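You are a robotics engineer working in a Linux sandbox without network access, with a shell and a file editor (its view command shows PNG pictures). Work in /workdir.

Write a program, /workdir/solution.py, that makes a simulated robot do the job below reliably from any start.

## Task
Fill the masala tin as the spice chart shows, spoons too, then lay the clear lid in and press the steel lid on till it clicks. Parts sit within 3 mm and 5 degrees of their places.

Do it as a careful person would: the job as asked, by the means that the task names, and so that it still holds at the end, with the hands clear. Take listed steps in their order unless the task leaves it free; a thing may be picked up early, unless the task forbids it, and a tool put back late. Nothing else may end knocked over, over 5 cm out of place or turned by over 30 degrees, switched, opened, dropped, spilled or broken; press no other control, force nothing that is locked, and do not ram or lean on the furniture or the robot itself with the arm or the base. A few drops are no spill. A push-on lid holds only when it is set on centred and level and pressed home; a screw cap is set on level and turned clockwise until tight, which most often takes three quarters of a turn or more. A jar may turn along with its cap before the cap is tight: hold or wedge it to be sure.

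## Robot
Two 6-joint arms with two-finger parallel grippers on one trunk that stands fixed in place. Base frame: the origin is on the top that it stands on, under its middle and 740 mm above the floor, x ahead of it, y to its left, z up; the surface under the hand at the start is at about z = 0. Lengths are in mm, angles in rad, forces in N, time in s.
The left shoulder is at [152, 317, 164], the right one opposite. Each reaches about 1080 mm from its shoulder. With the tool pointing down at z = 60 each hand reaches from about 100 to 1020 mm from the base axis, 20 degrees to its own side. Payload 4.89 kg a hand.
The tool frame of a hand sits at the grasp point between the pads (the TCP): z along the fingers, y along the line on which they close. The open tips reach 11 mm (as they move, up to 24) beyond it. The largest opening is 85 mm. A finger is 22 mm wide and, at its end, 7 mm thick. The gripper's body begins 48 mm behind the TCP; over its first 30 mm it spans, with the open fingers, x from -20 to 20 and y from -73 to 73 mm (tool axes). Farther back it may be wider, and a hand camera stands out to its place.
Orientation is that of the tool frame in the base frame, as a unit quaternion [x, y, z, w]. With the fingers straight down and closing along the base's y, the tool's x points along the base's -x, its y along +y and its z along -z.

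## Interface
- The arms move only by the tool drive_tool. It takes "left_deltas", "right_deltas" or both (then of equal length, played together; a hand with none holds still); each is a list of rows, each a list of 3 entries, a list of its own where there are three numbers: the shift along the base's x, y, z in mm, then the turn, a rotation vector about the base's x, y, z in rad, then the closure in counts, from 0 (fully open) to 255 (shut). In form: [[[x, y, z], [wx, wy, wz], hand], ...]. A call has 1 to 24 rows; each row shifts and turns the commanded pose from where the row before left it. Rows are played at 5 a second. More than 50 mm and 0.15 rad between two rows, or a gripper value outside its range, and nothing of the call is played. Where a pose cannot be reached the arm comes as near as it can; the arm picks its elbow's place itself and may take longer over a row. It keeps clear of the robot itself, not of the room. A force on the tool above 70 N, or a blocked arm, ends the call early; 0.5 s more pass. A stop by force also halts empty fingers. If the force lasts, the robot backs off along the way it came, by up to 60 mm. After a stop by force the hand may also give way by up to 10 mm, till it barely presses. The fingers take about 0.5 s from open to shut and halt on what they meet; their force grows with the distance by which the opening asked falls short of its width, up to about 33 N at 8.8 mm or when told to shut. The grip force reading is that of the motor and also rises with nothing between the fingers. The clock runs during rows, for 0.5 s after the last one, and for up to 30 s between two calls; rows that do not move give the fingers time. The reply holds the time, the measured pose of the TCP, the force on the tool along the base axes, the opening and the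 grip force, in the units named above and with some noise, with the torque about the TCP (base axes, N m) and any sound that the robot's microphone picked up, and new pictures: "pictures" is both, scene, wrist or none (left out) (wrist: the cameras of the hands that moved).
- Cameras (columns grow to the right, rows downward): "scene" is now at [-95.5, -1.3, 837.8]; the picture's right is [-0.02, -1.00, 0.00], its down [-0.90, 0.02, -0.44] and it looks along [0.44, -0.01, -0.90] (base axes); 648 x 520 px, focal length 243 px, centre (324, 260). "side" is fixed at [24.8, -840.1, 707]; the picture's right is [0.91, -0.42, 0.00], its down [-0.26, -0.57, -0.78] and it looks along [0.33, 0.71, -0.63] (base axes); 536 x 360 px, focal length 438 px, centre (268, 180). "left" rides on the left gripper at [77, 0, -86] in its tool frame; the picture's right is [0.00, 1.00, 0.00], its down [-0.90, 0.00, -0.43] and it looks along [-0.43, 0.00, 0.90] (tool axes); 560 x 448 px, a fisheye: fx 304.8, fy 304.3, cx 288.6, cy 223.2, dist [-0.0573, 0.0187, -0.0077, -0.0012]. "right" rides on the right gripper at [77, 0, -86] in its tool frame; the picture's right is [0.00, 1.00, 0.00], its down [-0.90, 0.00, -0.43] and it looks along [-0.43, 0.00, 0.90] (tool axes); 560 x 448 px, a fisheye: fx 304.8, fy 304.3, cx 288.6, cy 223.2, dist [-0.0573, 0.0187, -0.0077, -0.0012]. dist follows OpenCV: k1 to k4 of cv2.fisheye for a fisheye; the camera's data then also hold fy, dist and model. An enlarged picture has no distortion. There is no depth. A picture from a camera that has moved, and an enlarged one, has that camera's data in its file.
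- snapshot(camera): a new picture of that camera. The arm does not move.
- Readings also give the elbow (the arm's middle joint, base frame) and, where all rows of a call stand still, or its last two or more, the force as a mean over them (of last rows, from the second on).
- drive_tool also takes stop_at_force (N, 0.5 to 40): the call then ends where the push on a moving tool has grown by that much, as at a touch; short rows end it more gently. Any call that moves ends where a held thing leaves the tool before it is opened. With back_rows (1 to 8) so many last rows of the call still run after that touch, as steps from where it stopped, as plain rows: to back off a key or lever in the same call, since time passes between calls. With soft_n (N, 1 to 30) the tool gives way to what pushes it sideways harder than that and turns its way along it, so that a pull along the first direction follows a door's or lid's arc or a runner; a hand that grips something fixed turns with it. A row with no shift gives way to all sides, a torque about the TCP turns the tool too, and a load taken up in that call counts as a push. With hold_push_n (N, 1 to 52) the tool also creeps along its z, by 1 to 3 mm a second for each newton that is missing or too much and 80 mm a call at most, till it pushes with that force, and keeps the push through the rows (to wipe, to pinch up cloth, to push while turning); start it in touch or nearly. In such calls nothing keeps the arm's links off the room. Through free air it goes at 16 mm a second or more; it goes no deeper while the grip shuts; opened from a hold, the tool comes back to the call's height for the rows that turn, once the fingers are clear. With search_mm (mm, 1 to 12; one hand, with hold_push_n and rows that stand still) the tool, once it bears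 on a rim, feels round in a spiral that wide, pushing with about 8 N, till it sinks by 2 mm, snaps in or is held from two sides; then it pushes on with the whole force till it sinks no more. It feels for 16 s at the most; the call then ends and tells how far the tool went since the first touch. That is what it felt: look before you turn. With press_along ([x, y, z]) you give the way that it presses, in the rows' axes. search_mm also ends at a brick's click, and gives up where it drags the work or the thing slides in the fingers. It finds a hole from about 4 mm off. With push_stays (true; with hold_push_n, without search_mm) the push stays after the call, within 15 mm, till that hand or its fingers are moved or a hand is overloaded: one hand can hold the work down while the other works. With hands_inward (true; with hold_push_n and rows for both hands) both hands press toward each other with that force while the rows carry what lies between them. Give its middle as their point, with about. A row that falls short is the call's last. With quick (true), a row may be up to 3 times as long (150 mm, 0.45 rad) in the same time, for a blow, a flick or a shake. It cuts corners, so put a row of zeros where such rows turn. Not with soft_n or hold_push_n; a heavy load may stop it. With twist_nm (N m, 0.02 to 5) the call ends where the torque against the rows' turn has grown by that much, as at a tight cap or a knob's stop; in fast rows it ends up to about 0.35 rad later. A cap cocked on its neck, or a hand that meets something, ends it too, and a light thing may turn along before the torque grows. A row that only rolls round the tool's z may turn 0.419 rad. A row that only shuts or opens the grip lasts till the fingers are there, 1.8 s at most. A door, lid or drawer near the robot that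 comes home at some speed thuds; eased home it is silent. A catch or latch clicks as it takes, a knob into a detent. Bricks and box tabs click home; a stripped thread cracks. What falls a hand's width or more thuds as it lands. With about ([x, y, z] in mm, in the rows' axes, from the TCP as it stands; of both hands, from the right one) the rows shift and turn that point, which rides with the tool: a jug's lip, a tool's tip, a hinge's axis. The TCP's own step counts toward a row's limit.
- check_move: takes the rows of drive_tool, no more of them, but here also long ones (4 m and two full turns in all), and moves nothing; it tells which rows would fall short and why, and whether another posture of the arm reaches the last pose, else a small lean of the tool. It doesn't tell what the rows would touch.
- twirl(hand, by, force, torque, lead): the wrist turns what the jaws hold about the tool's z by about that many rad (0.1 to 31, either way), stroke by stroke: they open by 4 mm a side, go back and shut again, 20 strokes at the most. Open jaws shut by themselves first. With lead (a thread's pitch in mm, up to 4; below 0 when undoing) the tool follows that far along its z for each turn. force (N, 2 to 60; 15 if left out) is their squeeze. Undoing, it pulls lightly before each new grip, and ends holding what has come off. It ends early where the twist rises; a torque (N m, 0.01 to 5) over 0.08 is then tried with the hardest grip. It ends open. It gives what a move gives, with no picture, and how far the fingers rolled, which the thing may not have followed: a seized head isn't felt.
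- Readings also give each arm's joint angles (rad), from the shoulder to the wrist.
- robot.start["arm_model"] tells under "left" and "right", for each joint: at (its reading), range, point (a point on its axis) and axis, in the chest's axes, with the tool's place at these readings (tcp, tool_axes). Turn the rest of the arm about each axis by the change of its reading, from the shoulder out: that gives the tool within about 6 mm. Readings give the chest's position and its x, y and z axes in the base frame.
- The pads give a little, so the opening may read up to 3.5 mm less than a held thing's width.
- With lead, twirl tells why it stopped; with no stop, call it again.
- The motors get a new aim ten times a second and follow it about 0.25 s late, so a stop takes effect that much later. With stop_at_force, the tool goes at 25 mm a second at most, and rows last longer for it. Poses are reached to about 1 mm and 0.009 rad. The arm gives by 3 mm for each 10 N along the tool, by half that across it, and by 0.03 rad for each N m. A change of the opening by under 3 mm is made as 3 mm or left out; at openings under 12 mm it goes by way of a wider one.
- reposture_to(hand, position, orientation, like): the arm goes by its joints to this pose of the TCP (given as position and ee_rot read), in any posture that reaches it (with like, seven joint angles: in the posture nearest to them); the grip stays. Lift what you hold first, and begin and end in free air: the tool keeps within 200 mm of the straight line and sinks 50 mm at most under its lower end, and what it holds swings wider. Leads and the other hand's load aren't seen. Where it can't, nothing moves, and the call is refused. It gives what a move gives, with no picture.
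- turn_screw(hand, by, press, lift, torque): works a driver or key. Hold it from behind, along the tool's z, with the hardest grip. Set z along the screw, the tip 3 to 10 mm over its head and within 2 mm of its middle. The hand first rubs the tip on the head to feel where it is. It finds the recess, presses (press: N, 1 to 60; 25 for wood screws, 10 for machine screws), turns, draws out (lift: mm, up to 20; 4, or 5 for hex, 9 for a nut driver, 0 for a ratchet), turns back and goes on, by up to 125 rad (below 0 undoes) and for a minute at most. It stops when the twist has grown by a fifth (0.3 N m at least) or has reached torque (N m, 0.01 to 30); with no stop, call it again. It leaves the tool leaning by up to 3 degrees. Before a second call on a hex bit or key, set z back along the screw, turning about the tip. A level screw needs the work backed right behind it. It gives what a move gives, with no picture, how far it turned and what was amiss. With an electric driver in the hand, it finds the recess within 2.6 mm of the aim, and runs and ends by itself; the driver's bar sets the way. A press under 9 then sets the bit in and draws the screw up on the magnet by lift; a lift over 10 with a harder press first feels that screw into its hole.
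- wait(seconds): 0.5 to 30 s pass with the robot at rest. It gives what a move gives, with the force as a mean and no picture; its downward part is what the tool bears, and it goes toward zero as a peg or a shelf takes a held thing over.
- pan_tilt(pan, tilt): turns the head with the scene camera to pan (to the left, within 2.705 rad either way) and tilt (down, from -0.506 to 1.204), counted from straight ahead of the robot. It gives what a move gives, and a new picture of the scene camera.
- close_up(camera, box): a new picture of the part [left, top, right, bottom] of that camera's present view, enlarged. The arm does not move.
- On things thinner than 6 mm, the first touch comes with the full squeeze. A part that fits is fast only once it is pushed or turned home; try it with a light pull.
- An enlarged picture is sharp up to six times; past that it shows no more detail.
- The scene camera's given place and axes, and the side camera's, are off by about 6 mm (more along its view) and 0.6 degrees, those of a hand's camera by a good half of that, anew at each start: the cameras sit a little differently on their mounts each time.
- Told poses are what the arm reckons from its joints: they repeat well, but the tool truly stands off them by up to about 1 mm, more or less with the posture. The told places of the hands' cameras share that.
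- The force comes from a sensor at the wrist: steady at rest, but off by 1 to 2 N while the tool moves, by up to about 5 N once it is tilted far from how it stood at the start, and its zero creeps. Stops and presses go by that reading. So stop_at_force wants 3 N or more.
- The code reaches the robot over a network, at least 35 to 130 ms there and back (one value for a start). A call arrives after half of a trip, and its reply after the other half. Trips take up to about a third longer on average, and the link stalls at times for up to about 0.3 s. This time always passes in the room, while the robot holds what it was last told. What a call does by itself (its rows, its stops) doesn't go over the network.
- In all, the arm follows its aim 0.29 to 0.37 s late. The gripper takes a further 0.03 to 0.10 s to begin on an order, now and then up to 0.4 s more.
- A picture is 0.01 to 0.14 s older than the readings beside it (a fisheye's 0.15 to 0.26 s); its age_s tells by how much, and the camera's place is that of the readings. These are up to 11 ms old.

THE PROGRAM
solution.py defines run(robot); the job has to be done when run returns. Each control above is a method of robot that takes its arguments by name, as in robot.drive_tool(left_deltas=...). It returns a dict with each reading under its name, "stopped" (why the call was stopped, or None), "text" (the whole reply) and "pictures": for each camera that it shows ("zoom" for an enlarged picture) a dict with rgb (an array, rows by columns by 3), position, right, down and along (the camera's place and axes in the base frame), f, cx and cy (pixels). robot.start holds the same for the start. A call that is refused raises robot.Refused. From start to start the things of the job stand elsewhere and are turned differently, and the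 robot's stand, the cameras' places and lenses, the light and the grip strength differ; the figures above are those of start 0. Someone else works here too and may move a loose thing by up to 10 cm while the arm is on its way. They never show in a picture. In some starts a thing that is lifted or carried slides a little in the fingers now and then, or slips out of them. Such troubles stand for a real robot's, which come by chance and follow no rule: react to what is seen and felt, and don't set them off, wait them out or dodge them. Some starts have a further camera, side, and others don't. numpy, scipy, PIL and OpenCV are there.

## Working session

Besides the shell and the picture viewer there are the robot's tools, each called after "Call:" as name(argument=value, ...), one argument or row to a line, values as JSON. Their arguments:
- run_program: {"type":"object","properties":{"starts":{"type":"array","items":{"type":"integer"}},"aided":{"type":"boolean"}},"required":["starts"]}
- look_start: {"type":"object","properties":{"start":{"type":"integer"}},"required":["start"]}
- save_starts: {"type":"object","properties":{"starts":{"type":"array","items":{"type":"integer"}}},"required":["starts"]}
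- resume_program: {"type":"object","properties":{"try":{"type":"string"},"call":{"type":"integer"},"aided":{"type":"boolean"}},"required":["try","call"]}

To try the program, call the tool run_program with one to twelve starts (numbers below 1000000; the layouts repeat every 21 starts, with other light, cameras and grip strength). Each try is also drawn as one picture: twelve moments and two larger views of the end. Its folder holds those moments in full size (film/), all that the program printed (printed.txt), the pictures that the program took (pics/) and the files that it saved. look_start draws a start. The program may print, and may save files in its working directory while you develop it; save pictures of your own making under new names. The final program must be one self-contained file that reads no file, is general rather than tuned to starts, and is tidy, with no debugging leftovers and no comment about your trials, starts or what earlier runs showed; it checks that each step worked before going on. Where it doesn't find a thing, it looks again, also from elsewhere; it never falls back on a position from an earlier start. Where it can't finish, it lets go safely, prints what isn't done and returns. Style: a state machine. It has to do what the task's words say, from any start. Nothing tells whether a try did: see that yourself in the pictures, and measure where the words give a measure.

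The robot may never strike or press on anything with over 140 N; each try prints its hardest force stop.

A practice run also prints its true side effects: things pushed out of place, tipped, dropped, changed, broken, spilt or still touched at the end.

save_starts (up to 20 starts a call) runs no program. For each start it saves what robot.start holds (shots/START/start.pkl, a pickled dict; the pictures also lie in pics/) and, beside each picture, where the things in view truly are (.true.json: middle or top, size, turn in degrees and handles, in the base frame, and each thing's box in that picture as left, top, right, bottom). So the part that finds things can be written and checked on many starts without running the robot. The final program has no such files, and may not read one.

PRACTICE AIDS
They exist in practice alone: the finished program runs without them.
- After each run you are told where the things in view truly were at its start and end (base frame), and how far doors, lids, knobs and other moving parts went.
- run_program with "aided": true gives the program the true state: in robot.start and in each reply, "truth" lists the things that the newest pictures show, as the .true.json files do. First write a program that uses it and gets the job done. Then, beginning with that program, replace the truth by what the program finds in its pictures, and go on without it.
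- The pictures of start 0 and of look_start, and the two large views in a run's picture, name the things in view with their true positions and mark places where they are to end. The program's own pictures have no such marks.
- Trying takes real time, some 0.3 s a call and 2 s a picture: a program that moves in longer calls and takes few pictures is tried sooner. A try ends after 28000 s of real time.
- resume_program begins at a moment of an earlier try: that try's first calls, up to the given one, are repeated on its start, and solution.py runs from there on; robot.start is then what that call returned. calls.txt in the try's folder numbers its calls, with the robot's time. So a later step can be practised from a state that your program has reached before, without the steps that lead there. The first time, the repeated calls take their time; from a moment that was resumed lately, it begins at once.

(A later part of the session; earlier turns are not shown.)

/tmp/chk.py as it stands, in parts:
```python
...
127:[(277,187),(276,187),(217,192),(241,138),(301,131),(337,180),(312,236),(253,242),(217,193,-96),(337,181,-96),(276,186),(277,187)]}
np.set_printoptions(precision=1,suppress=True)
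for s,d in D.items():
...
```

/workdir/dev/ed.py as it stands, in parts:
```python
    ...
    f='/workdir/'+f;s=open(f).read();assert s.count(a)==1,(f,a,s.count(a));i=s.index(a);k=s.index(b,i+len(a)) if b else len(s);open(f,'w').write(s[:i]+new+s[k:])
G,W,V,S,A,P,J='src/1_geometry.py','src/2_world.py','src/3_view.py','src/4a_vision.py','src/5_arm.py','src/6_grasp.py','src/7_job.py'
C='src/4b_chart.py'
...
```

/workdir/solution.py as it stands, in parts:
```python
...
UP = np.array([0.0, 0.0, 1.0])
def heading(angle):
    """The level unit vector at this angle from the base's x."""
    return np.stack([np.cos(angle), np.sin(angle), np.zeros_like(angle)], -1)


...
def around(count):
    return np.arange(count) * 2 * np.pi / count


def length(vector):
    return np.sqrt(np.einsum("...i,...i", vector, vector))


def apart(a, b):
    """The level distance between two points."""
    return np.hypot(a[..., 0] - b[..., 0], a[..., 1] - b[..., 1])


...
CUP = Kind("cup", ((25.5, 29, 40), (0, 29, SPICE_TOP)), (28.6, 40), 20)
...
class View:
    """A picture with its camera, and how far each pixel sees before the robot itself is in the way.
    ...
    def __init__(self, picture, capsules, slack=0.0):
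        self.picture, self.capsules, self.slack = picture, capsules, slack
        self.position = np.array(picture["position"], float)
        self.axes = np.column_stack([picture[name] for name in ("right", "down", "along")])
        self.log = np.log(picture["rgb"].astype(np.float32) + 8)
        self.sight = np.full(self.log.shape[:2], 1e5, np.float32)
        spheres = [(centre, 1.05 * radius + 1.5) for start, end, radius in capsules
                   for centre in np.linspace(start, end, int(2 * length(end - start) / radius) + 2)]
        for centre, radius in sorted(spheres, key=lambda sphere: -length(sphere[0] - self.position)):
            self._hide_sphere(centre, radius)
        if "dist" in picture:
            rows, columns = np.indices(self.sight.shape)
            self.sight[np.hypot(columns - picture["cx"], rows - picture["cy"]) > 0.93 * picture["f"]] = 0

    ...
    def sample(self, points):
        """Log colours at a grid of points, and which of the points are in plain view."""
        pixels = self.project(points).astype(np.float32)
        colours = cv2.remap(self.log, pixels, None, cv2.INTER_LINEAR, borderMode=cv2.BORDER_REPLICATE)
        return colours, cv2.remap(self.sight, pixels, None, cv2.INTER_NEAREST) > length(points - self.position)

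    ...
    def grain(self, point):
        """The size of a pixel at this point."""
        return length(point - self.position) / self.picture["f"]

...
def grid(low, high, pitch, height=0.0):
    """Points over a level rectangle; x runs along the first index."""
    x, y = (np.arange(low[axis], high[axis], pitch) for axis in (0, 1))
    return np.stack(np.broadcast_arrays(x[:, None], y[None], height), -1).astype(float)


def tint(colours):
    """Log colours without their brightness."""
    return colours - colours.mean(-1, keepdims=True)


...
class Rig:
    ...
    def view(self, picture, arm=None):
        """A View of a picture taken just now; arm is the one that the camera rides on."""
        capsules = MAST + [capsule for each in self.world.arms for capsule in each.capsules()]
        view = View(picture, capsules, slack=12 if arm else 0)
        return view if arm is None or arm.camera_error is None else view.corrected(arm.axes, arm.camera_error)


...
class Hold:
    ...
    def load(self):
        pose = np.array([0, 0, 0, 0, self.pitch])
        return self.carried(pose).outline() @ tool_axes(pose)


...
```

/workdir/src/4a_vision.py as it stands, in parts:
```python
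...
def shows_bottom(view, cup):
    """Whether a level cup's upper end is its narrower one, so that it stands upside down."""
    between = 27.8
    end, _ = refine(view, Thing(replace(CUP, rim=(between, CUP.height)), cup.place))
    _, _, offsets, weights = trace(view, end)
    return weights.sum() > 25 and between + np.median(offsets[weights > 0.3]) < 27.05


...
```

```bash
cd /workdir && python3 - <<'EOF'
p='src/4a_vision.py';s=open(p).read()
a="    return weights.sum() > 25 and between + np.median(offsets[weights > 0.3]) < 27.05\n"
assert a in s
s=s.replace(a,"    clear = weights.sum() > 25 and view.grain(cup.place + CUP.height * UP) < 1\n    return clear and between + np.median(offsets[weights > 0.3]) < 27\n")
open(p,'w').write(s)
EOF
dev/build.sh final; awk 'length>120' solution.py; python3 -m pyflakes solution.py 2>/dev/null; cd dev && python3 t_flip2.py; cd ..; cp solution.py dev/final_083.py; diff <(cat src_076/*.py) solution.py | grep -c '^[<>]'
```

```text
2363 solution.py
[ 272.95 -278.01    0.  ] 3.141592653589793
Counter({('examine', False): 4916, ('approach', False): 838, ('examine', True): 1})
[(('045_start45', 64, 'examine'), array([26.83, 47.88,  0.77, 49.47]))]
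[27.68 27.74 27.76 27.9  28.44]
94
```

Call:
run_program(
  starts=[177,178,179,180,181,182,183,184,185,186,187,188],
)

```text
start 177: the program ran to its end; ended at 738 s after 521 calls; force stops 0; side effects: none; picture: runs/083_start177/film.png
truly, at the start (base frame, mm): masala tin middle [276.0, 108.0, 33.0], turned -92.0 degrees; salt cup middle [432.0, -108.0, 20.0], turned 103.0 degrees; turmeric cup middle [101.0, 4.0, 20.0], turned 42.0 degrees; mustard cup middle [346.0, 258.0, 20.0], turned -136.0 degrees; coriander cup middle [432.0, 86.0, 20.0], turned -45.0 degrees; chilli cup middle [150.0, 269.0, 20.0], turned -124.0 degrees; cardamom cup middle [255.0, -62.0, 20.0], turned -117.0 degrees; cumin cup middle [420.0, -10.0, 20.0], turned 112.0 degrees; spice spoon middle [427.0, 210.0, 5.0], turned 100.0 degrees; spice spoon middle [434.0, 426.0, 5.0], turned -16.0 degrees; clear inner lid middle [254.0, 419.0, 9.0], turned 93.0 degrees; masala tin lid middle [154.0, -241.0, 18.0], turned 94.0 degrees; spice chart middle [596.0, -30.0, 133.0], turned -97.0 degrees; masala tin leaflet middle [642.0, 368.0, 133.0], turned -89.0 degrees
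truly, at the end (base frame, mm): masala tin middle [278.0, 108.0, 33.0], turned -92.0 degrees; salt cup middle [278.0, 108.0, 24.0], turned 125.0 degrees; turmeric cup middle [216.0, 111.0, 24.0], turned -5.0 degrees; mustard cup middle [245.0, 56.0, 24.0], turned -109.0 degrees; coriander cup middle [307.0, 52.0, 24.0], turned -56.0 degrees; chilli cup middle [339.0, 105.0, 24.0], turned -36.0 degrees; cardamom cup middle [311.0, 159.0, 24.0], turned -125.0 degrees; cumin cup middle [250.0, 162.0, 24.0], turned 52.0 degrees; spice spoon middle [339.0, 106.0, 33.0], turned -93.0 degrees; spice spoon middle [217.0, 111.0, 33.0], turned -93.0 degrees; clear inner lid middle [277.0, 107.0, 53.0], turned 33.0 degrees; masala tin lid middle [278.0, 108.0, 72.0], turned 113.0 degrees; masala tin leaflet middle [642.0, 368.0, 133.0], turned -89.0 degrees
put: stopped in row 6 (left hand): the held thing left the tool; the commanded pose is now the measured one
The tin is filled and closed.

start 178: the program ran to its end; ended at 917 s after 599 calls; force stops 0; side effects: none; picture: runs/083_start178/film.png
truly, at the start (base frame, mm): masala tin middle [294.0, 186.0, 33.0], turned -94.0 degrees; salt cup middle [451.0, -55.0, 20.0], turned -132.0 degrees; turmeric cup middle [211.0, 24.0, 20.0], turned -84.0 degrees; mustard cup middle [30.0, 263.0, 20.0], turned -58.0 degrees; coriander cup middle [132.0, 142.0, 20.0], turned -78.0 degrees; chilli cup middle [375.0, 339.0, 20.0], turned -152.0 degrees; cardamom cup middle [475.0, 235.0, 20.0], turned -153.0 degrees; cumin cup middle [325.0, 13.0, 20.0], turned 77.0 degrees; spice spoon middle [153.0, 323.0, 5.0], turned -175.0 degrees; spice spoon middle [457.0, 431.0, 5.0], turned -117.0 degrees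; clear inner lid middle [297.0, 555.0, 9.0], turned 82.0 degrees; masala tin lid middle [180.0, -216.0, 18.0], turned -155.0 degrees; masala tin leaflet middle [655.0, 418.0, 133.0], turned -92.0 degrees; spice chart middle [619.0, -42.0, 133.0], turned -93.0 degrees
truly, at the end (base frame, mm): masala tin middle [294.0, 187.0, 33.0], turned -96.0 degrees; salt cup middle [294.0, 187.0, 24.0], turned -140.0 degrees; turmeric cup middle [232.0, 193.0, 24.0], turned -47.0 degrees; mustard cup middle [257.0, 137.0, 24.0], turned 40.0 degrees; coriander cup middle [318.0, 131.0, 24.0], turned -106.0 degrees; chilli cup middle [355.0, 180.0, 24.0], turned -156.0 degrees; cardamom cup middle [328.0, 236.0, 24.0], turned -113.0 degrees; cumin cup middle [268.0, 243.0, 24.0], turned 38.0 degrees; spice spoon middle [355.0, 181.0, 33.0], turned -96.0 degrees; spice spoon middle [233.0, 193.0, 33.0], turned -96.0 degrees; clear inner lid middle [293.0, 186.0, 53.0], turned -1.0 degrees; masala tin lid middle [294.0, 187.0, 72.0], turned -91.0 degrees; masala tin leaflet middle [655.0, 418.0, 133.0], turned -92.0 degrees
set_aside: stopped in row 18 (left hand): the held thing left the tool; the commanded pose is now the measured one
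put: stopped in row 17 (left hand): the held thing left the tool; the commanded pose is now the measured one
put: stopped in row 7 (left hand): the held thing left the tool; the commanded pose is now the measured one
The tin is filled and closed.

start 179: the program ran to its end; ended at 830 s after 549 calls; force stops 0; side effects: none; picture: runs/083_start179/film.png
truly, at the start (base frame, mm): masala tin middle [207.0, 93.0, 33.0], turned -125.0 degrees; salt cup middle [72.0, -249.0, 20.0], turned 15.0 degrees; turmeric cup middle [-17.0, 147.0, 20.0], turned -14.0 degrees; mustard cup middle [547.0, 282.0, 20.0], turned -37.0 degrees; coriander cup middle [462.0, 132.0, 20.0], turned -126.0 degrees; chilli cup middle [351.0, 202.0, 20.0], turned 130.0 degrees; cardamom cup middle [174.0, -133.0, 20.0], turned -160.0 degrees; cumin cup middle [378.0, 82.0, 20.0], turned -129.0 degrees; spice spoon middle [44.0, 223.0, 5.0], turned -168.0 degrees; spice spoon middle [474.0, 353.0, 5.0], turned 161.0 degrees; clear inner lid middle [252.0, 396.0, 9.0], turned -43.0 degrees; masala tin lid middle [-94.0, -188.0, 18.0], turned -131.0 degrees; masala tin leaflet middle [659.0, 90.0, 133.0], turned -124.0 degrees; spice chart middle [400.0, -255.0, 133.0], turned -118.0 degrees
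truly, at the end (base frame, mm): masala tin middle [209.0, 94.0, 33.0], turned -125.0 degrees; salt cup middle [209.0, 93.0, 24.0], turned 114.0 degrees; turmeric cup middle [158.0, 126.0, 24.0], turned 16.0 degrees; mustard cup middle [155.0, 66.0, 24.0], turned -164.0 degrees; coriander cup middle [206.0, 33.0, 24.0], turned -66.0 degrees; chilli cup middle [259.0, 61.0, 24.0], turned -51.0 degrees; cardamom cup middle [263.0, 121.0, 24.0], turned -101.0 degrees; cumin cup middle [211.0, 154.0, 24.0], turned -29.0 degrees; spice spoon middle [260.0, 61.0, 33.0], turned -123.0 degrees; spice spoon middle [157.0, 127.0, 33.0], turned -123.0 degrees; clear inner lid middle [208.0, 93.0, 53.0], turned -96.0 degrees; masala tin lid middle [209.0, 94.0, 72.0], turned -167.0 degrees; spice chart middle [400.0, -255.0, 133.0], turned -118.0 degrees
put: stopped in row 24 (right hand): the held thing left the tool; the commanded pose is now the measured one
put: stopped in row 4 (left hand): the held thing left the tool; the commanded pose is now the measured one
The tin is filled and closed.

start 180: the program ran to its end; ended at 578 s after 393 calls; force stops 0; side effects: none; picture: runs/083_start180/film.png
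truly, at the start (base frame, mm): masala tin middle [264.0, 148.0, 33.0], turned -87.0 degrees; salt cup middle [358.0, -104.0, 20.0], turned 36.0 degrees; turmeric cup middle [125.0, -10.0, 20.0], turned 77.0 degrees; mustard cup middle [261.0, 375.0, 20.0], turned -180.0 degrees; coriander cup middle [85.0, 159.0, 20.0], turned 111.0 degrees; chilli cup middle [58.0, 283.0, 20.0], turned 78.0 degrees; cardamom cup middle [345.0, -7.0, 20.0], turned 107.0 degrees; cumin cup middle [431.0, 9.0, 20.0], turned 81.0 degrees; spice spoon middle [431.0, 253.0, 5.0], turned 22.0 degrees; spice spoon middle [420.0, 182.0, 5.0], turned 34.0 degrees; clear inner lid middle [301.0, 569.0, 9.0], turned 146.0 degrees; masala tin lid middle [162.0, -188.0, 18.0], turned 102.0 degrees; spice chart middle [609.0, 12.0, 133.0], turned -84.0 degrees; masala tin leaflet middle [566.0, 406.0, 133.0], turned -84.0 degrees
truly, at the end (base frame, mm): masala tin middle [264.0, 148.0, 33.0], turned -86.0 degrees; salt cup middle [265.0, 148.0, 24.0], turned 80.0 degrees; turmeric cup middle [204.0, 141.0, 24.0], turned 118.0 degrees; mustard cup middle [239.0, 92.0, 24.0], turned -135.0 degrees; coriander cup middle [300.0, 99.0, 24.0], turned 127.0 degrees; chilli cup middle [324.0, 155.0, 24.0], turned 93.0 degrees; cardamom cup middle [288.0, 203.0, 24.0], turned -168.0 degrees; cumin cup middle [228.0, 197.0, 24.0], turned 45.0 degrees; spice spoon middle [204.0, 143.0, 33.0], turned -84.0 degrees; spice spoon middle [323.0, 156.0, 33.0], turned -84.0 degrees; clear inner lid middle [264.0, 148.0, 53.0], turned 56.0 degrees; masala tin lid middle [264.0, 148.0, 72.0], turned 148.0 degrees; masala tin leaflet middle [566.0, 406.0, 133.0], turned -84.0 degrees
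The tin is filled and closed.

start 181: the program ran to its end; ended at 584 s after 387 calls; force stops 0; side effects: none; picture: runs/083_start181/film.png
truly, at the start (base frame, mm): masala tin middle [317.0, -99.0, 33.0], turned -70.0 degrees; salt cup middle [134.0, -209.0, 20.0], turned 91.0 degrees; turmeric cup middle [498.0, -136.0, 20.0], turned 74.0 degrees; mustard cup middle [335.0, 93.0, 20.0], turned -73.0 degrees; coriander cup middle [128.0, -113.0, 20.0], turned -62.0 degrees; chilli cup middle [213.0, 56.0, 20.0], turned 106.0 degrees; cardamom cup middle [482.0, -239.0, 20.0], turned 12.0 degrees; cumin cup middle [456.0, 29.0, 20.0], turned 136.0 degrees; spice spoon middle [295.0, 172.0, 5.0], turned -31.0 degrees; spice spoon middle [412.0, 161.0, 5.0], turned 75.0 degrees; clear inner lid middle [59.0, 174.0, 9.0], turned -72.0 degrees; masala tin lid middle [388.0, -482.0, 18.0], turned 169.0 degrees; masala tin leaflet middle [579.0, 290.0, 133.0], turned -79.0 degrees; spice chart middle [687.0, -163.0, 133.0], turned -79.0 degrees
truly, at the end (base frame, mm): masala tin middle [319.0, -98.0, 33.0], turned -70.0 degrees; salt cup middle [318.0, -99.0, 24.0], turned 111.0 degrees; turmeric cup middle [259.0, -112.0, 24.0], turned 54.0 degrees; mustard cup middle [301.0, -157.0, 24.0], turned -141.0 degrees; coriander cup middle [360.0, -143.0, 24.0], turned -144.0 degrees; chilli cup middle [378.0, -85.0, 24.0], turned 1.0 degrees; cardamom cup middle [336.0, -41.0, 24.0], turned 56.0 degrees; cumin cup middle [277.0, -54.0, 24.0], turned 104.0 degrees; spice spoon middle [260.0, -112.0, 33.0], turned -77.0 degrees; spice spoon middle [377.0, -83.0, 33.0], turned -77.0 degrees; clear inner lid middle [318.0, -99.0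, 53.0], turned -90.0 degrees; masala tin lid middle [319.0, -98.0, 72.0], turned -127.0 degrees; masala tin leaflet middle [579.0, 290.0, 133.0], turned -79.0 degrees
The tin is filled and closed.

start 182: the program ran to its end; ended at 570 s after 412 calls; force stops 0; side effects: none; picture: runs/083_start182/film.png
truly, at the start (base frame, mm): masala tin middle [321.0, 69.0, 33.0], turned -106.0 degrees; salt cup middle [108.0, -9.0, 20.0], turned 21.0 degrees; turmeric cup middle [119.0, 88.0, 20.0], turned 9.0 degrees; mustard cup middle [502.0, 284.0, 20.0], turned 155.0 degrees; coriander cup middle [267.0, 245.0, 20.0], turned -119.0 degrees; chilli cup middle [369.0, 252.0, 20.0], turned -98.0 degrees; cardamom cup middle [469.0, -43.0, 20.0], turned -67.0 degrees; cumin cup middle [484.0, 193.0, 20.0], turned 13.0 degrees; spice spoon middle [502.0, 86.0, 5.0], turned -23.0 degrees; spice spoon middle [539.0, 454.0, 5.0], turned 18.0 degrees; clear inner lid middle [366.0, 488.0, 9.0], turned -77.0 degrees; masala tin lid middle [140.0, -224.0, 18.0], turned -161.0 degrees; spice chart middle [605.0, -174.0, 133.0], turned -101.0 degrees; masala tin leaflet middle [699.0, 258.0, 133.0], turned -107.0 degrees
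truly, at the end (base frame, mm): masala tin middle [322.0, 68.0, 33.0], turned -106.0 degrees; salt cup middle [323.0, 69.0, 24.0], turned 34.0 degrees; turmeric cup middle [264.0, 81.0, 24.0], turned 57.0 degrees; mustard cup middle [281.0, 24.0, 24.0], turned -178.0 degrees; coriander cup middle [341.0, 11.0, 24.0], turned -169.0 degrees; chilli cup middle [381.0, 55.0, 24.0], turned -89.0 degrees; cardamom cup middle [363.0, 112.0, 24.0], turned -71.0 degrees; cumin cup middle [305.0, 126.0, 24.0], turned -62.0 degrees; spice spoon middle [380.0, 56.0, 33.0], turned -103.0 degrees; spice spoon middle [263.0, 82.0, 33.0], turned -103.0 degrees; clear inner lid middle [321.0, 68.0, 53.0], turned -151.0 degrees; masala tin lid middle [322.0, 68.0, 72.0], turned -142.0 degrees
The tin is filled and closed.

start 183: the program ran to its end; ended at 641 s after 420 calls; force stops 0; side effects: none; picture: runs/083_start183/film.png
truly, at the start (base frame, mm): masala tin middle [297.0, 133.0, 33.0], turned -92.0 degrees; salt cup middle [275.0, -23.0, 20.0], turned -76.0 degrees; turmeric cup middle [108.0, -35.0, 20.0], turned 40.0 degrees; mustard cup middle [178.0, 329.0, 20.0], turned -165.0 degrees; coriander cup middle [100.0, 215.0, 20.0], turned -78.0 degrees; chilli cup middle [438.0, 477.0, 20.0], turned 176.0 degrees; cardamom cup middle [457.0, 166.0, 20.0], turned -135.0 degrees; cumin cup middle [462.0, 6.0, 20.0], turned -64.0 degrees; spice spoon middle [273.0, 302.0, 5.0], turned 101.0 degrees; spice spoon middle [434.0, 330.0, 5.0], turned 159.0 degrees; clear inner lid middle [217.0, 477.0, 9.0], turned -3.0 degrees; masala tin lid middle [274.0, -267.0, 18.0], turned 109.0 degrees; spice chart middle [630.0, -72.0, 133.0], turned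 -84.0 degrees; masala tin leaflet middle [628.0, 333.0, 133.0], turned -92.0 degrees
truly, at the end (base frame, mm): masala tin middle [297.0, 134.0, 33.0], turned -92.0 degrees; salt cup middle [297.0, 134.0, 24.0], turned -68.0 degrees; turmeric cup middle [237.0, 134.0, 24.0], turned 91.0 degrees; mustard cup middle [266.0, 82.0, 24.0], turned -134.0 degrees; coriander cup middle [327.0, 81.0, 24.0], turned -40.0 degrees; chilli cup middle [358.0, 133.0, 24.0], turned 159.0 degrees; cardamom cup middle [329.0, 186.0, 24.0], turned -81.0 degrees; cumin cup middle [268.0, 187.0, 24.0], turned 72.0 degrees; spice spoon middle [358.0, 133.0, 33.0], turned -91.0 degrees; spice spoon middle [237.0, 135.0, 33.0], turned -91.0 degrees; clear inner lid middle [298.0, 133.0, 53.0], turned -57.0 degrees; masala tin lid middle [297.0, 134.0, 72.0], turned 157.0 degrees; masala tin leaflet middle [628.0, 333.0, 133.0], turned -92.0 degrees
The tin is filled and closed.

start 184: the program ran to its end; ended at 621 s after 418 calls; force stops 0; side effects: none; picture: runs/083_start184/film.png
truly, at the start (base frame, mm): masala tin middle [191.0, -105.0, 33.0], turned -79.0 degrees; salt cup middle [527.0, -420.0, 20.0], turned 83.0 degrees; turmeric cup middle [356.0, -34.0, 20.0], turned 160.0 degrees; mustard cup middle [372.0, 202.0, 20.0], turned 105.0 degrees; coriander cup middle [457.0, 14.0, 20.0], turned 160.0 degrees; chilli cup middle [101.0, 32.0, 20.0], turned -156.0 degrees; cardamom cup middle [418.0, -148.0, 20.0], turned 90.0 degrees; cumin cup middle [456.0, -288.0, 20.0], turned -32.0 degrees; spice spoon middle [319.0, 50.0, 5.0], turned 120.0 degrees; spice spoon middle [341.0, 125.0, 5.0], turned -161.0 degrees; clear inner lid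 middle [111.0, 218.0, 9.0], turned 97.0 degrees; masala tin lid middle [304.0, -522.0, 18.0], turned 61.0 degrees; spice chart middle [657.0, -250.0, 133.0], turned -82.0 degrees; masala tin leaflet middle [610.0, 154.0, 133.0], turned -75.0 degrees
truly, at the end (base frame, mm): masala tin middle [193.0, -106.0, 33.0], turned -81.0 degrees; salt cup middle [193.0, -106.0, 24.0], turned 143.0 degrees; turmeric cup middle [133.0, -115.0, 24.0], turned 114.0 degrees; mustard cup middle [170.0, -162.0, 24.0], turned 112.0 degrees; coriander cup middle [231.0, -155.0, 24.0], turned 90.0 degrees; chilli cup middle [253.0, -98.0, 24.0], turned 58.0 degrees; cardamom cup middle [216.0, -51.0, 24.0], turned 117.0 degrees; cumin cup middle [157.0, -58.0, 24.0], turned -101.0 degrees; spice spoon middle [253.0, -99.0, 33.0], turned -83.0 degrees; spice spoon middle [133.0, -116.0, 33.0], turned -82.0 degrees; clear inner lid middle [193.0, -107.0, 53.0], turned 74.0 degrees; masala tin lid middle [193.0, -106.0, 72.0], turned 159.0 degrees
The tin is filled and closed.

start 185: the program ran to its end; ended at 638 s after 469 calls; force stops 0; side effects: none; picture: runs/083_start185/film.png
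truly, at the start (base frame, mm): masala tin middle [329.0, 96.0, 33.0], turned -94.0 degrees; salt cup middle [374.0, -198.0, 20.0], turned 79.0 degrees; turmeric cup middle [92.0, -34.0, 20.0], turned 4.0 degrees; mustard cup middle [504.0, 351.0, 20.0], turned 66.0 degrees; coriander cup middle [183.0, 200.0, 20.0], turned 169.0 degrees; chilli cup middle [316.0, 248.0, 20.0], turned -162.0 degrees; cardamom cup middle [465.0, -76.0, 20.0], turned 60.0 degrees; cumin cup middle [411.0, 245.0, 20.0], turned 155.0 degrees; spice spoon middle [303.0, 333.0, 5.0], turned -30.0 degrees; spice spoon middle [373.0, 367.0, 5.0], turned 19.0 degrees; clear inner lid middle [324.0, 539.0, 9.0], turned 96.0 degrees; masala tin lid middle [153.0, -253.0, 18.0], turned -174.0 degrees; spice chart middle [645.0, -41.0, 133.0], turned -97.0 degrees; masala tin leaflet middle [663.0, 359.0, 133.0], turned -94.0 degrees
truly, at the end (base frame, mm): masala tin middle [330.0, 95.0, 33.0], turned -93.0 degrees; salt cup middle [330.0, 95.0, 24.0], turned 113.0 degrees; turmeric cup middle [270.0, 99.0, 24.0], turned 53.0 degrees; mustard cup middle [295.0, 45.0, 24.0], turned 102.0 degrees; coriander cup middle [357.0, 40.0, 24.0], turned 145.0 degrees; chilli cup middle [391.0, 91.0, 24.0], turned -97.0 degrees; cardamom cup middle [365.0, 145.0, 24.0], turned 71.0 degrees; cumin cup middle [303.0, 150.0, 24.0], turned -114.0 degrees; spice spoon middle [392.0, 92.0, 33.0], turned -93.0 degrees; spice spoon middle [270.0, 101.0, 33.0], turned -94.0 degrees; clear inner lid middle [330.0, 95.0, 53.0], turned 13.0 degrees; masala tin lid middle [330.0, 95.0, 72.0], turned -154.0 degrees; masala tin leaflet middle [663.0, 359.0, 133.0], turned -94.0 degrees
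The tin is filled and closed.

start 186: the program ran to its end; ended at 643 s after 447 calls; force stops 0; side effects: none; picture: runs/083_start186/film.png
truly, at the start (base frame, mm): masala tin middle [320.0, 129.0, 33.0], turned -102.0 degrees; salt cup middle [119.0, 56.0, 20.0], turned -131.0 degrees; turmeric cup middle [485.0, 141.0, 20.0], turned 137.0 degrees; mustard cup middle [530.0, 294.0, 20.0], turned -14.0 degrees; coriander cup middle [246.0, 327.0, 20.0], turned -48.0 degrees; chilli cup middle [114.0, 157.0, 20.0], turned -118.0 degrees; cardamom cup middle [332.0, -67.0, 20.0], turned -103.0 degrees; cumin cup middle [439.0, -79.0, 20.0], turned -2.0 degrees; spice spoon middle [467.0, 353.0, 5.0], turned -140.0 degrees; spice spoon middle [527.0, 524.0, 5.0], turned -60.0 degrees; clear inner lid middle [270.0, 516.0, 9.0], turned 39.0 degrees; masala tin lid middle [234.0, -251.0, 18.0], turned -104.0 degrees; spice chart middle [601.0, -183.0, 133.0], turned -111.0 degrees; masala tin leaflet middle [691.0, 324.0, 133.0], turned -101.0 degrees
truly, at the end (base frame, mm): masala tin middle [321.0, 131.0, 33.0], turned -101.0 degrees; salt cup middle [321.0, 129.0, 24.0], turned -55.0 degrees; turmeric cup middle [262.0, 141.0, 24.0], turned 129.0 degrees; mustard cup middle [281.0, 85.0, 24.0], turned 26.0 degrees; coriander cup middle [339.0, 72.0, 24.0], turned -89.0 degrees; chilli cup middle [381.0, 118.0, 24.0], turned 114.0 degrees; cardamom cup middle [361.0, 175.0, 24.0], turned -109.0 degrees; cumin cup middle [301.0, 188.0, 24.0], turned 65.0 degrees; spice spoon middle [380.0, 119.0, 33.0], turned -101.0 degrees; spice spoon middle [262.0, 142.0, 33.0], turned -101.0 degrees; clear inner lid middle [321.0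, 130.0, 53.0], turned -43.0 degrees; masala tin lid middle [321.0, 131.0, 72.0], turned -72.0 degrees
The tin is filled and closed.

start 187: the program ran to its end; ended at 592 s after 419 calls; force stops 0; side effects: none; picture: runs/083_start187/film.png
truly, at the start (base frame, mm): masala tin middle [321.0, 114.0, 33.0], turned 81.0 degrees; salt cup middle [60.0, 106.0, 20.0], turned -51.0 degrees; turmeric cup middle [439.0, -214.0, 20.0], turned -80.0 degrees; mustard cup middle [479.0, 426.0, 20.0], turned 157.0 degrees; coriander cup middle [180.0, 285.0, 20.0], turned -20.0 degrees; chilli cup middle [355.0, 357.0, 20.0], turned 0.0 degrees; cardamom cup middle [455.0, -87.0, 20.0], turned 128.0 degrees; cumin cup middle [481.0, 31.0, 20.0], turned 84.0 degrees; spice spoon middle [365.0, 567.0, 5.0], turned 40.0 degrees; spice spoon middle [494.0, 138.0, 5.0], turned 72.0 degrees; clear inner lid middle [224.0, 536.0, 9.0], turned 168.0 degrees; masala tin lid middle [171.0, -190.0, 18.0], turned 98.0 degrees; spice chart middle [619.0, -116.0, 133.0], turned -96.0 degrees; masala tin leaflet middle [688.0, 329.0, 133.0], turned -95.0 degrees
truly, at the end (base frame, mm): masala tin middle [323.0, 114.0, 33.0], turned 82.0 degrees; salt cup middle [324.0, 114.0, 24.0], turned 1.0 degrees; turmeric cup middle [263.0, 122.0, 24.0], turned 70.0 degrees; mustard cup middle [286.0, 67.0, 24.0], turned 178.0 degrees; coriander cup middle [347.0, 59.0, 24.0], turned -37.0 degrees; chilli cup middle [383.0, 107.0, 24.0], turned -5.0 degrees; cardamom cup middle [359.0, 162.0, 24.0], turned 135.0 degrees; cumin cup middle [300.0, 169.0, 24.0], turned 30.0 degrees; spice spoon middle [263.0, 122.0, 33.0], turned -97.0 degrees; spice spoon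 middle [384.0, 108.0, 33.0], turned -97.0 degrees; clear inner lid middle [323.0, 114.0, 53.0], turned 84.0 degrees; masala tin lid middle [323.0, 114.0, 72.0], turned 116.0 degrees
The tin is filled and closed.

start 188: the program ran to its end; ended at 606 s after 431 calls; force stops 0; side effects: none; picture: runs/083_start188/film.png
truly, at the start (base frame, mm): masala tin middle [331.0, -90.0, 33.0], turned -91.0 degrees; salt cup middle [366.0, -262.0, 20.0], turned 112.0 degrees; turmeric cup middle [70.0, -145.0, 20.0], turned 89.0 degrees; mustard cup middle [331.0, 95.0, 20.0], turned 145.0 degrees; coriander cup middle [499.0, -70.0, 20.0], turned -162.0 degrees; chilli cup middle [151.0, -98.0, 20.0], turned -5.0 degrees; cardamom cup middle [489.0, 66.0, 20.0], turned -85.0 degrees; cumin cup middle [488.0, -168.0, 20.0], turned 74.0 degrees; spice spoon middle [415.0, 54.0, 5.0], turned 71.0 degrees; spice spoon middle [488.0, 363.0, 5.0], turned 65.0 degrees; clear inner lid middle [151.0, 177.0, 9.0], turned 51.0 degrees; masala tin lid middle [297.0, -448.0, 18.0], turned -85.0 degrees; spice chart middle [651.0, -230.0, 133.0], turned -95.0 degrees; masala tin leaflet middle [675.0, 146.0, 133.0], turned -95.0 degrees
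truly, at the end (base frame, mm): masala tin middle [332.0, -89.0, 33.0], turned -91.0 degrees; salt cup middle [332.0, -89.0, 24.0], turned 169.0 degrees; turmeric cup middle [272.0, -85.0, 24.0], turned 12.0 degrees; mustard cup middle [297.0, -140.0, 24.0], turned 62.0 degrees; coriander cup middle [358.0, -144.0, 24.0], turned 122.0 degrees; chilli cup middle [392.0, -94.0, 24.0], turned -49.0 degrees; cardamom cup middle [366.0, -39.0, 24.0], turned -174.0 degrees; cumin cup middle [305.0, -34.0, 24.0], turned 170.0 degrees; spice spoon middle [393.0, -93.0, 33.0], turned -94.0 degrees; spice spoon middle [272.0, -84.0, 33.0], turned -94.0 degrees; clear inner lid middle [332.0, -90.0, 53.0], turned 42.0 degrees; masala tin lid middle [332.0, -89.0, 72.0], turned -21.0 degrees
The tin is filled and closed.
```

```bash
cd /workdir && cat > /tmp/chk2.py <<'EOF'
import numpy as np
# tin, salt, turmeric, mustard, coriander, chilli, cardamom, cumin, spoon(x,y,yaw)x2, clear, steel
D={177:[(278,108),(278,108),(216,111),(245,56),(307,52),(339,105),(311,159),(250,162),(339,106,-93),(217,111,-93),(277,107),(278,108)],
178:[(294,187),(294,187),(232,193),(257,137),(318,131),(355,180),(328,236),(268,243),(355,181,-96),(233,193,-96),(293,186),(294,187)],
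179:[(209,94),(209,93),(158,126),(155,66),(206,33),(259,61),(263,121),(211,154),(260,61,-123),(157,127,-123),(208,93),(209,94)],
180:[(264,148),(265,148),(204,141),(239,92),(300,99),(324,155),(288,203),(228,197),(204,143,-84),(323,156,-84),(264,148),(264,148)],
181:[(319,-98),(318,-99),(259,-112),(301,-157),(360,-143),(378,-85),(336,-41),(277,-54),(260,-112,-77),(377,-83,-77),(318,-99),(319,-98)],
182:[(322,68),(323,69),(264,81),(281,24),(341,11),(381,55),(363,112),(305,126),(380,56,-103),(263,82,-103),(321,68),(322,68)],
183:[(297,134),(297,134),(237,134),(266,82),(327,81),(358,133),(329,186),(268,187),(358,133,-91),(237,135,-91),(298,133),(297,134)],
184:[(193,-106),(193,-106),(133,-115),(170,-162),(231,-155),(253,-98),(216,-51),(157,-58),(253,-99,-83),(133,-116,-82),(193,-107),(193,-106)],
185:[(330,95),(330,95),(270,99),(295,45),(357,40),(391,91),(365,145),(303,150),(392,92,-93),(270,101,-94),(330,95),(330,95)],
186:[(321,131),(321,129),(262,141),(281,85),(339,72),(381,118),(361,175),(301,188),(380,119,-101),(262,142,-101),(321,130),(321,131)],
187:[(323,114),(324,114),(263,122),(286,67),(347,59),(383,107),(359,162),(300,169),(263,122,-97),(384,108,-97),(323,114),(323,114)],
188:[(332,-89),(332,-89),(272,-85),(297,-140),(358,-144),(392,-94),(366,-39),(305,-34),(393,-93,-94),(272,-84,-94),(332,-90),(332,-89)]}
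EOF
sed -n '/^np.set_print/,$p' /tmp/chk.py >> /tmp/chk2.py; python3 /tmp/chk2.py
cat > /tmp/tins.py <<'EOF'
import sys,glob,json;sys.path.insert(0,'/workdir')
from solution import *
src=open('/tmp/chk2.py').read();exec(src[:src.index('np.set_print')])
ims=[]
for s,d in D.items():
    c=np.array([*d[0],0.]);best=None
    for f in sorted(glob.glob(f'/workdir/runs/{sys.argv[1]}_start{s}/pics/*t.png'))[::-1]:
        p=json.load(open(f[:-4]+'.json'))
        if not(215<p['position'][2]<240 and apart(np.array(p['position']),c)<90):continue
        p['rgb']=cv2.imread(f)[...,::-1].copy();v=View(p,[],0)
        t=v.sample((np.array([*d[2],28.])+20*heading(around(12)))[None])[0][0]
        if length(tint(np.median(t,0)))>.3:best=f,v;break
    f,v=best;g=(c+grid([-105,-105],[105,105],.5,36))[::-1,::-1]
    im=(np.exp(v.sample(g)[0])-8).clip(0,255).astype(np.uint8)[...,::-1].copy();cv2.putText(im,f'{s} {f[-13:-4]}',(4,16),0,.5,(0,255,255),1);ims.append(im)
cv2.imwrite('/tmp/tins.png',np.vstack([np.hstack(ims[k:k+4]) for k in range(0,12,4)]))
EOF
python3 /tmp/tins.py 083; cmp solution.py runs/083_start177/solution.py && echo same
```

```text
177 salt 0.0 ring [0.6 2.6 1.1 1.6 0.3 0.3] yaw -2.7 spoons [(1.0, -0.3), (0.6, -0.3)] lids 1.4 0.0
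178 salt 0.0 ring [1.1 1.1 1.8 1.8 1.5 1.5] yaw -5.9 spoons [(0.8, -0.1), (0.8, -0.1)] lids 1.4 0.0
179 salt 1.0 ring [1.  0.6 0.4 0.7 1.  0.8] yaw -32.7 spoons [(0.3, -0.3), (1.1, -0.3)] lids 1.4 0.0
180 salt 1.0 ring [0.3 0.3 0.9 0.3 0.3 0.5] yaw 6.4 spoons [(1.7, -0.4), (1.7, -0.4)] lids 0.0 0.0
181 salt 1.4 ring [0.6 0.8 1.2 1.1 0.8 1.1] yaw 13.0 spoons [(0.4, 0.0), (1.7, 0.0)] lids 1.4 0.0
182 salt 1.4 ring [0.3 1.3 0.5 1.1 1.  0.5] yaw -12.7 spoons [(1.7, -0.3), (0.7, -0.3)] lids 1.0 0.0
183 salt 0.0 ring [0.5 0.6 0.1 1.  0.5 1. ] yaw -0.9 spoons [(0.5, -0.1), (0.5, -0.1)] lids 1.4 0.0
184 salt 0.0 ring [0.  1.5 0.1 1.  0.9 0.9] yaw 7.6 spoons [(1.0, -0.6), (2.0, 0.4)] lids 1.0 0.0
185 salt 0.0 ring [0.8 0.9 1.  0.6 0.9 1. ] yaw -4.2 spoons [(2.2, 1.2), (1.6, 0.2)] lids 0.0 0.0
186 salt 2.0 ring [1.2 2.  0.7 2.1 0.9 1.3] yaw -11.5 spoons [(0.3, 0.5), (1.1, 0.5)] lids 1.0 0.0
187 salt 1.0 ring [0.6 0.9 1.3 0.4 0.9 0.6] yaw -7.2 spoons [(0.4, 0.2), (1.8, 0.2)] lids 0.0 0.0
188 salt 0.0 ring [0.6 0.5 1.4 0.6 0.9 0.1] yaw -4.3 spoons [(0.9, 0.3), (0.6, 0.3)] lids 1.0 0.0
same
```

View /tmp/tins.png

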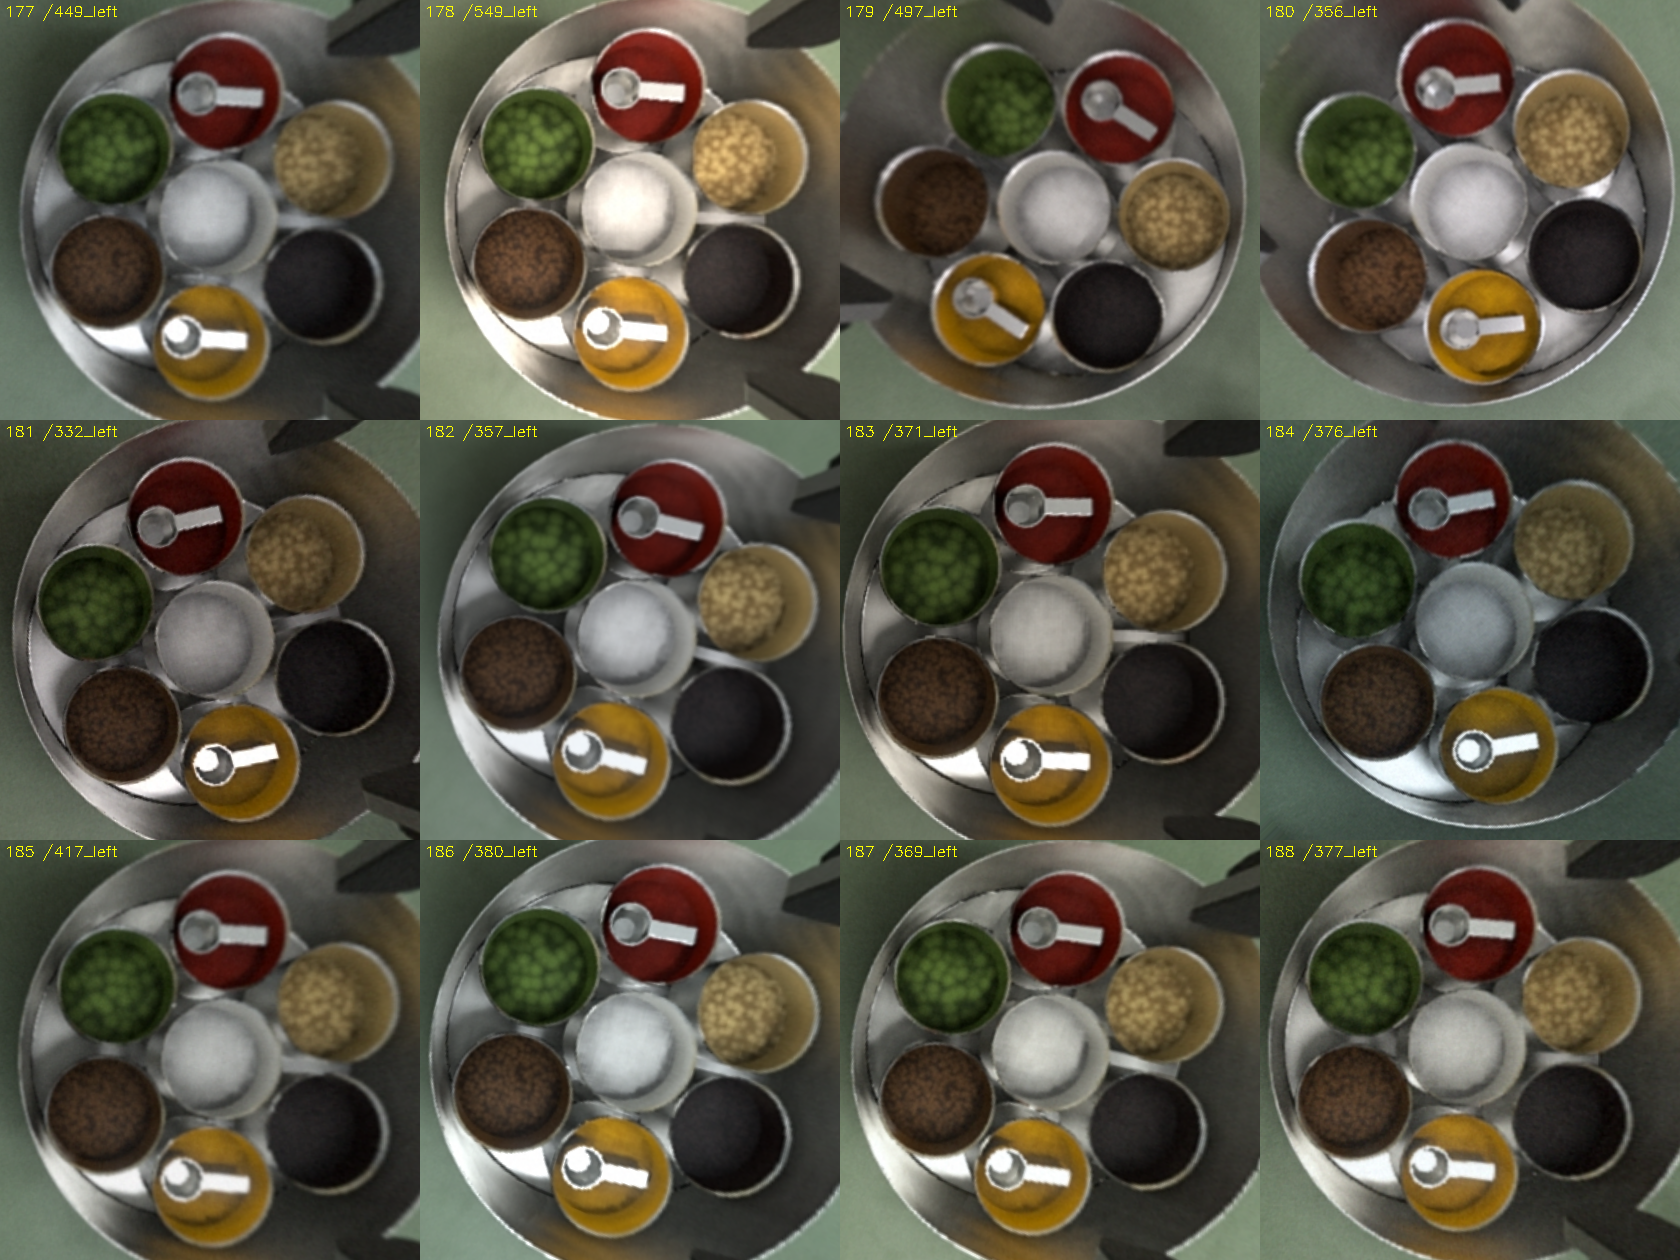

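View /workdir/runs/080_start172/pics/015_zoom.png

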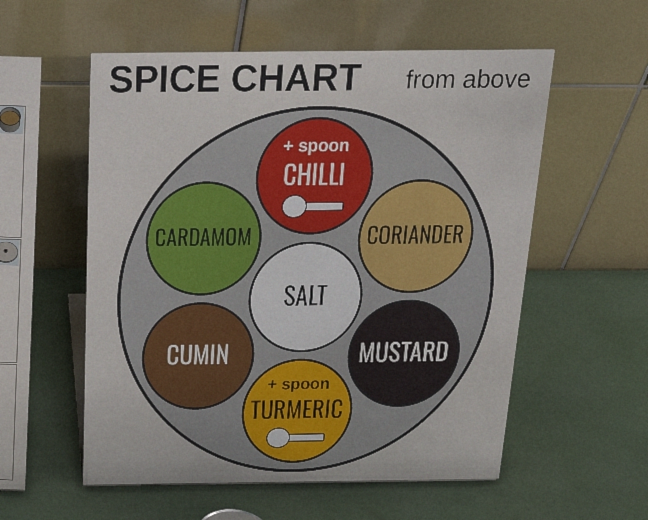

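```bash
cd /workdir && ls -d runs/08* && md5sum solution.py runs/083_*/solution.py dev/final_083.py && python3 -m py_compile solution.py && wc -l solution.py && grep -nE "open\(|np\.load|pickle|imread|imwrite|truth" solution.py | head; ls runs/083_*
```

```text
runs/080_start164
runs/080_start165
runs/080_start166
runs/080_start167
runs/080_start169
runs/080_start170
runs/080_start171
runs/080_start172
runs/080_start173
runs/080_start174
runs/080_start175
runs/080_start176
runs/081_start172
runs/082_start172
runs/083_start177
runs/083_start178
runs/083_start179
runs/083_start180
runs/083_start181
runs/083_start182
runs/083_start183
runs/083_start184
runs/083_start185
runs/083_start186
runs/083_start187
runs/083_start188
a31414dd41ae354c0e2995b3a3f3f801  solution.py
a31414dd41ae354c0e2995b3a3f3f801  runs/083_start177/solution.py
a31414dd41ae354c0e2995b3a3f3f801  runs/083_start178/solution.py
a31414dd41ae354c0e2995b3a3f3f801  runs/083_start179/solution.py
a31414dd41ae354c0e2995b3a3f3f801  runs/083_start180/solution.py
a31414dd41ae354c0e2995b3a3f3f801  runs/083_start181/solution.py
a31414dd41ae354c0e2995b3a3f3f801  runs/083_start182/solution.py
a31414dd41ae354c0e2995b3a3f3f801  runs/083_start183/solution.py
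a31414dd41ae354c0e2995b3a3f3f801  runs/083_start184/solution.py
a31414dd41ae354c0e2995b3a3f3f801  runs/083_start185/solution.py
a31414dd41ae354c0e2995b3a3f3f801  runs/083_start186/solution.py
a31414dd41ae354c0e2995b3a3f3f801  runs/083_start187/solution.py
a31414dd41ae354c0e2995b3a3f3f801  runs/083_start188/solution.py
a31414dd41ae354c0e2995b3a3f3f801  dev/final_083.py
2363 solution.py
runs/083_start177:
calls.txt
film
film.png
pics
printed.txt
solution.py

runs/083_start178:
calls.txt
film
film.png
pics
printed.txt
solution.py

runs/083_start179:
calls.txt
film
film.png
pics
printed.txt
solution.py

runs/083_start180:
calls.txt
film
film.png
pics
printed.txt
solution.py

runs/083_start181:
calls.txt
film
film.png
pics
printed.txt
solution.py

runs/083_start182:
calls.txt
film
film.png
pics
printed.txt
solution.py

runs/083_start183:
calls.txt
film
film.png
pics
printed.txt
solution.py

runs/083_start184:
calls.txt
film
film.png
pics
printed.txt
solution.py

runs/083_start185:
calls.txt
film
film.png
pics
printed.txt
solution.py

runs/083_start186:
calls.txt
film
film.png
pics
printed.txt
solution.py

runs/083_start187:
calls.txt
film
film.png
pics
printed.txt
solution.py

runs/083_start188:
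calls.txt
film
film.png
pics
printed.txt
solution.py
```

```bash
cd /workdir && for f in $(find runs/083_* -name printed.txt | sort); do echo "== $f"; tail -n 3 $f | cut -c1-200; done
```

```text
== runs/083_start177/printed.txt
put: stopped in row 6 (left hand): the held thing left the tool; the commanded pose is now the measured one
The tin is filled and closed.
== runs/083_start178/printed.txt
put: stopped in row 17 (left hand): the held thing left the tool; the commanded pose is now the measured one
put: stopped in row 7 (left hand): the held thing left the tool; the commanded pose is now the measured one
The tin is filled and closed.
== runs/083_start179/printed.txt
put: stopped in row 24 (right hand): the held thing left the tool; the commanded pose is now the measured one
put: stopped in row 4 (left hand): the held thing left the tool; the commanded pose is now the measured one
The tin is filled and closed.
== runs/083_start180/printed.txt
The tin is filled and closed.
== runs/083_start181/printed.txt
The tin is filled and closed.
== runs/083_start182/printed.txt
The tin is filled and closed.
== runs/083_start183/printed.txt
The tin is filled and closed.
== runs/083_start184/printed.txt
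The tin is filled and closed.
== runs/083_start185/printed.txt
The tin is filled and closed.
== runs/083_start186/printed.txt
The tin is filled and closed.
== runs/083_start187/printed.txt
The tin is filled and closed.
== runs/083_start188/printed.txt
The tin is filled and closed.
```

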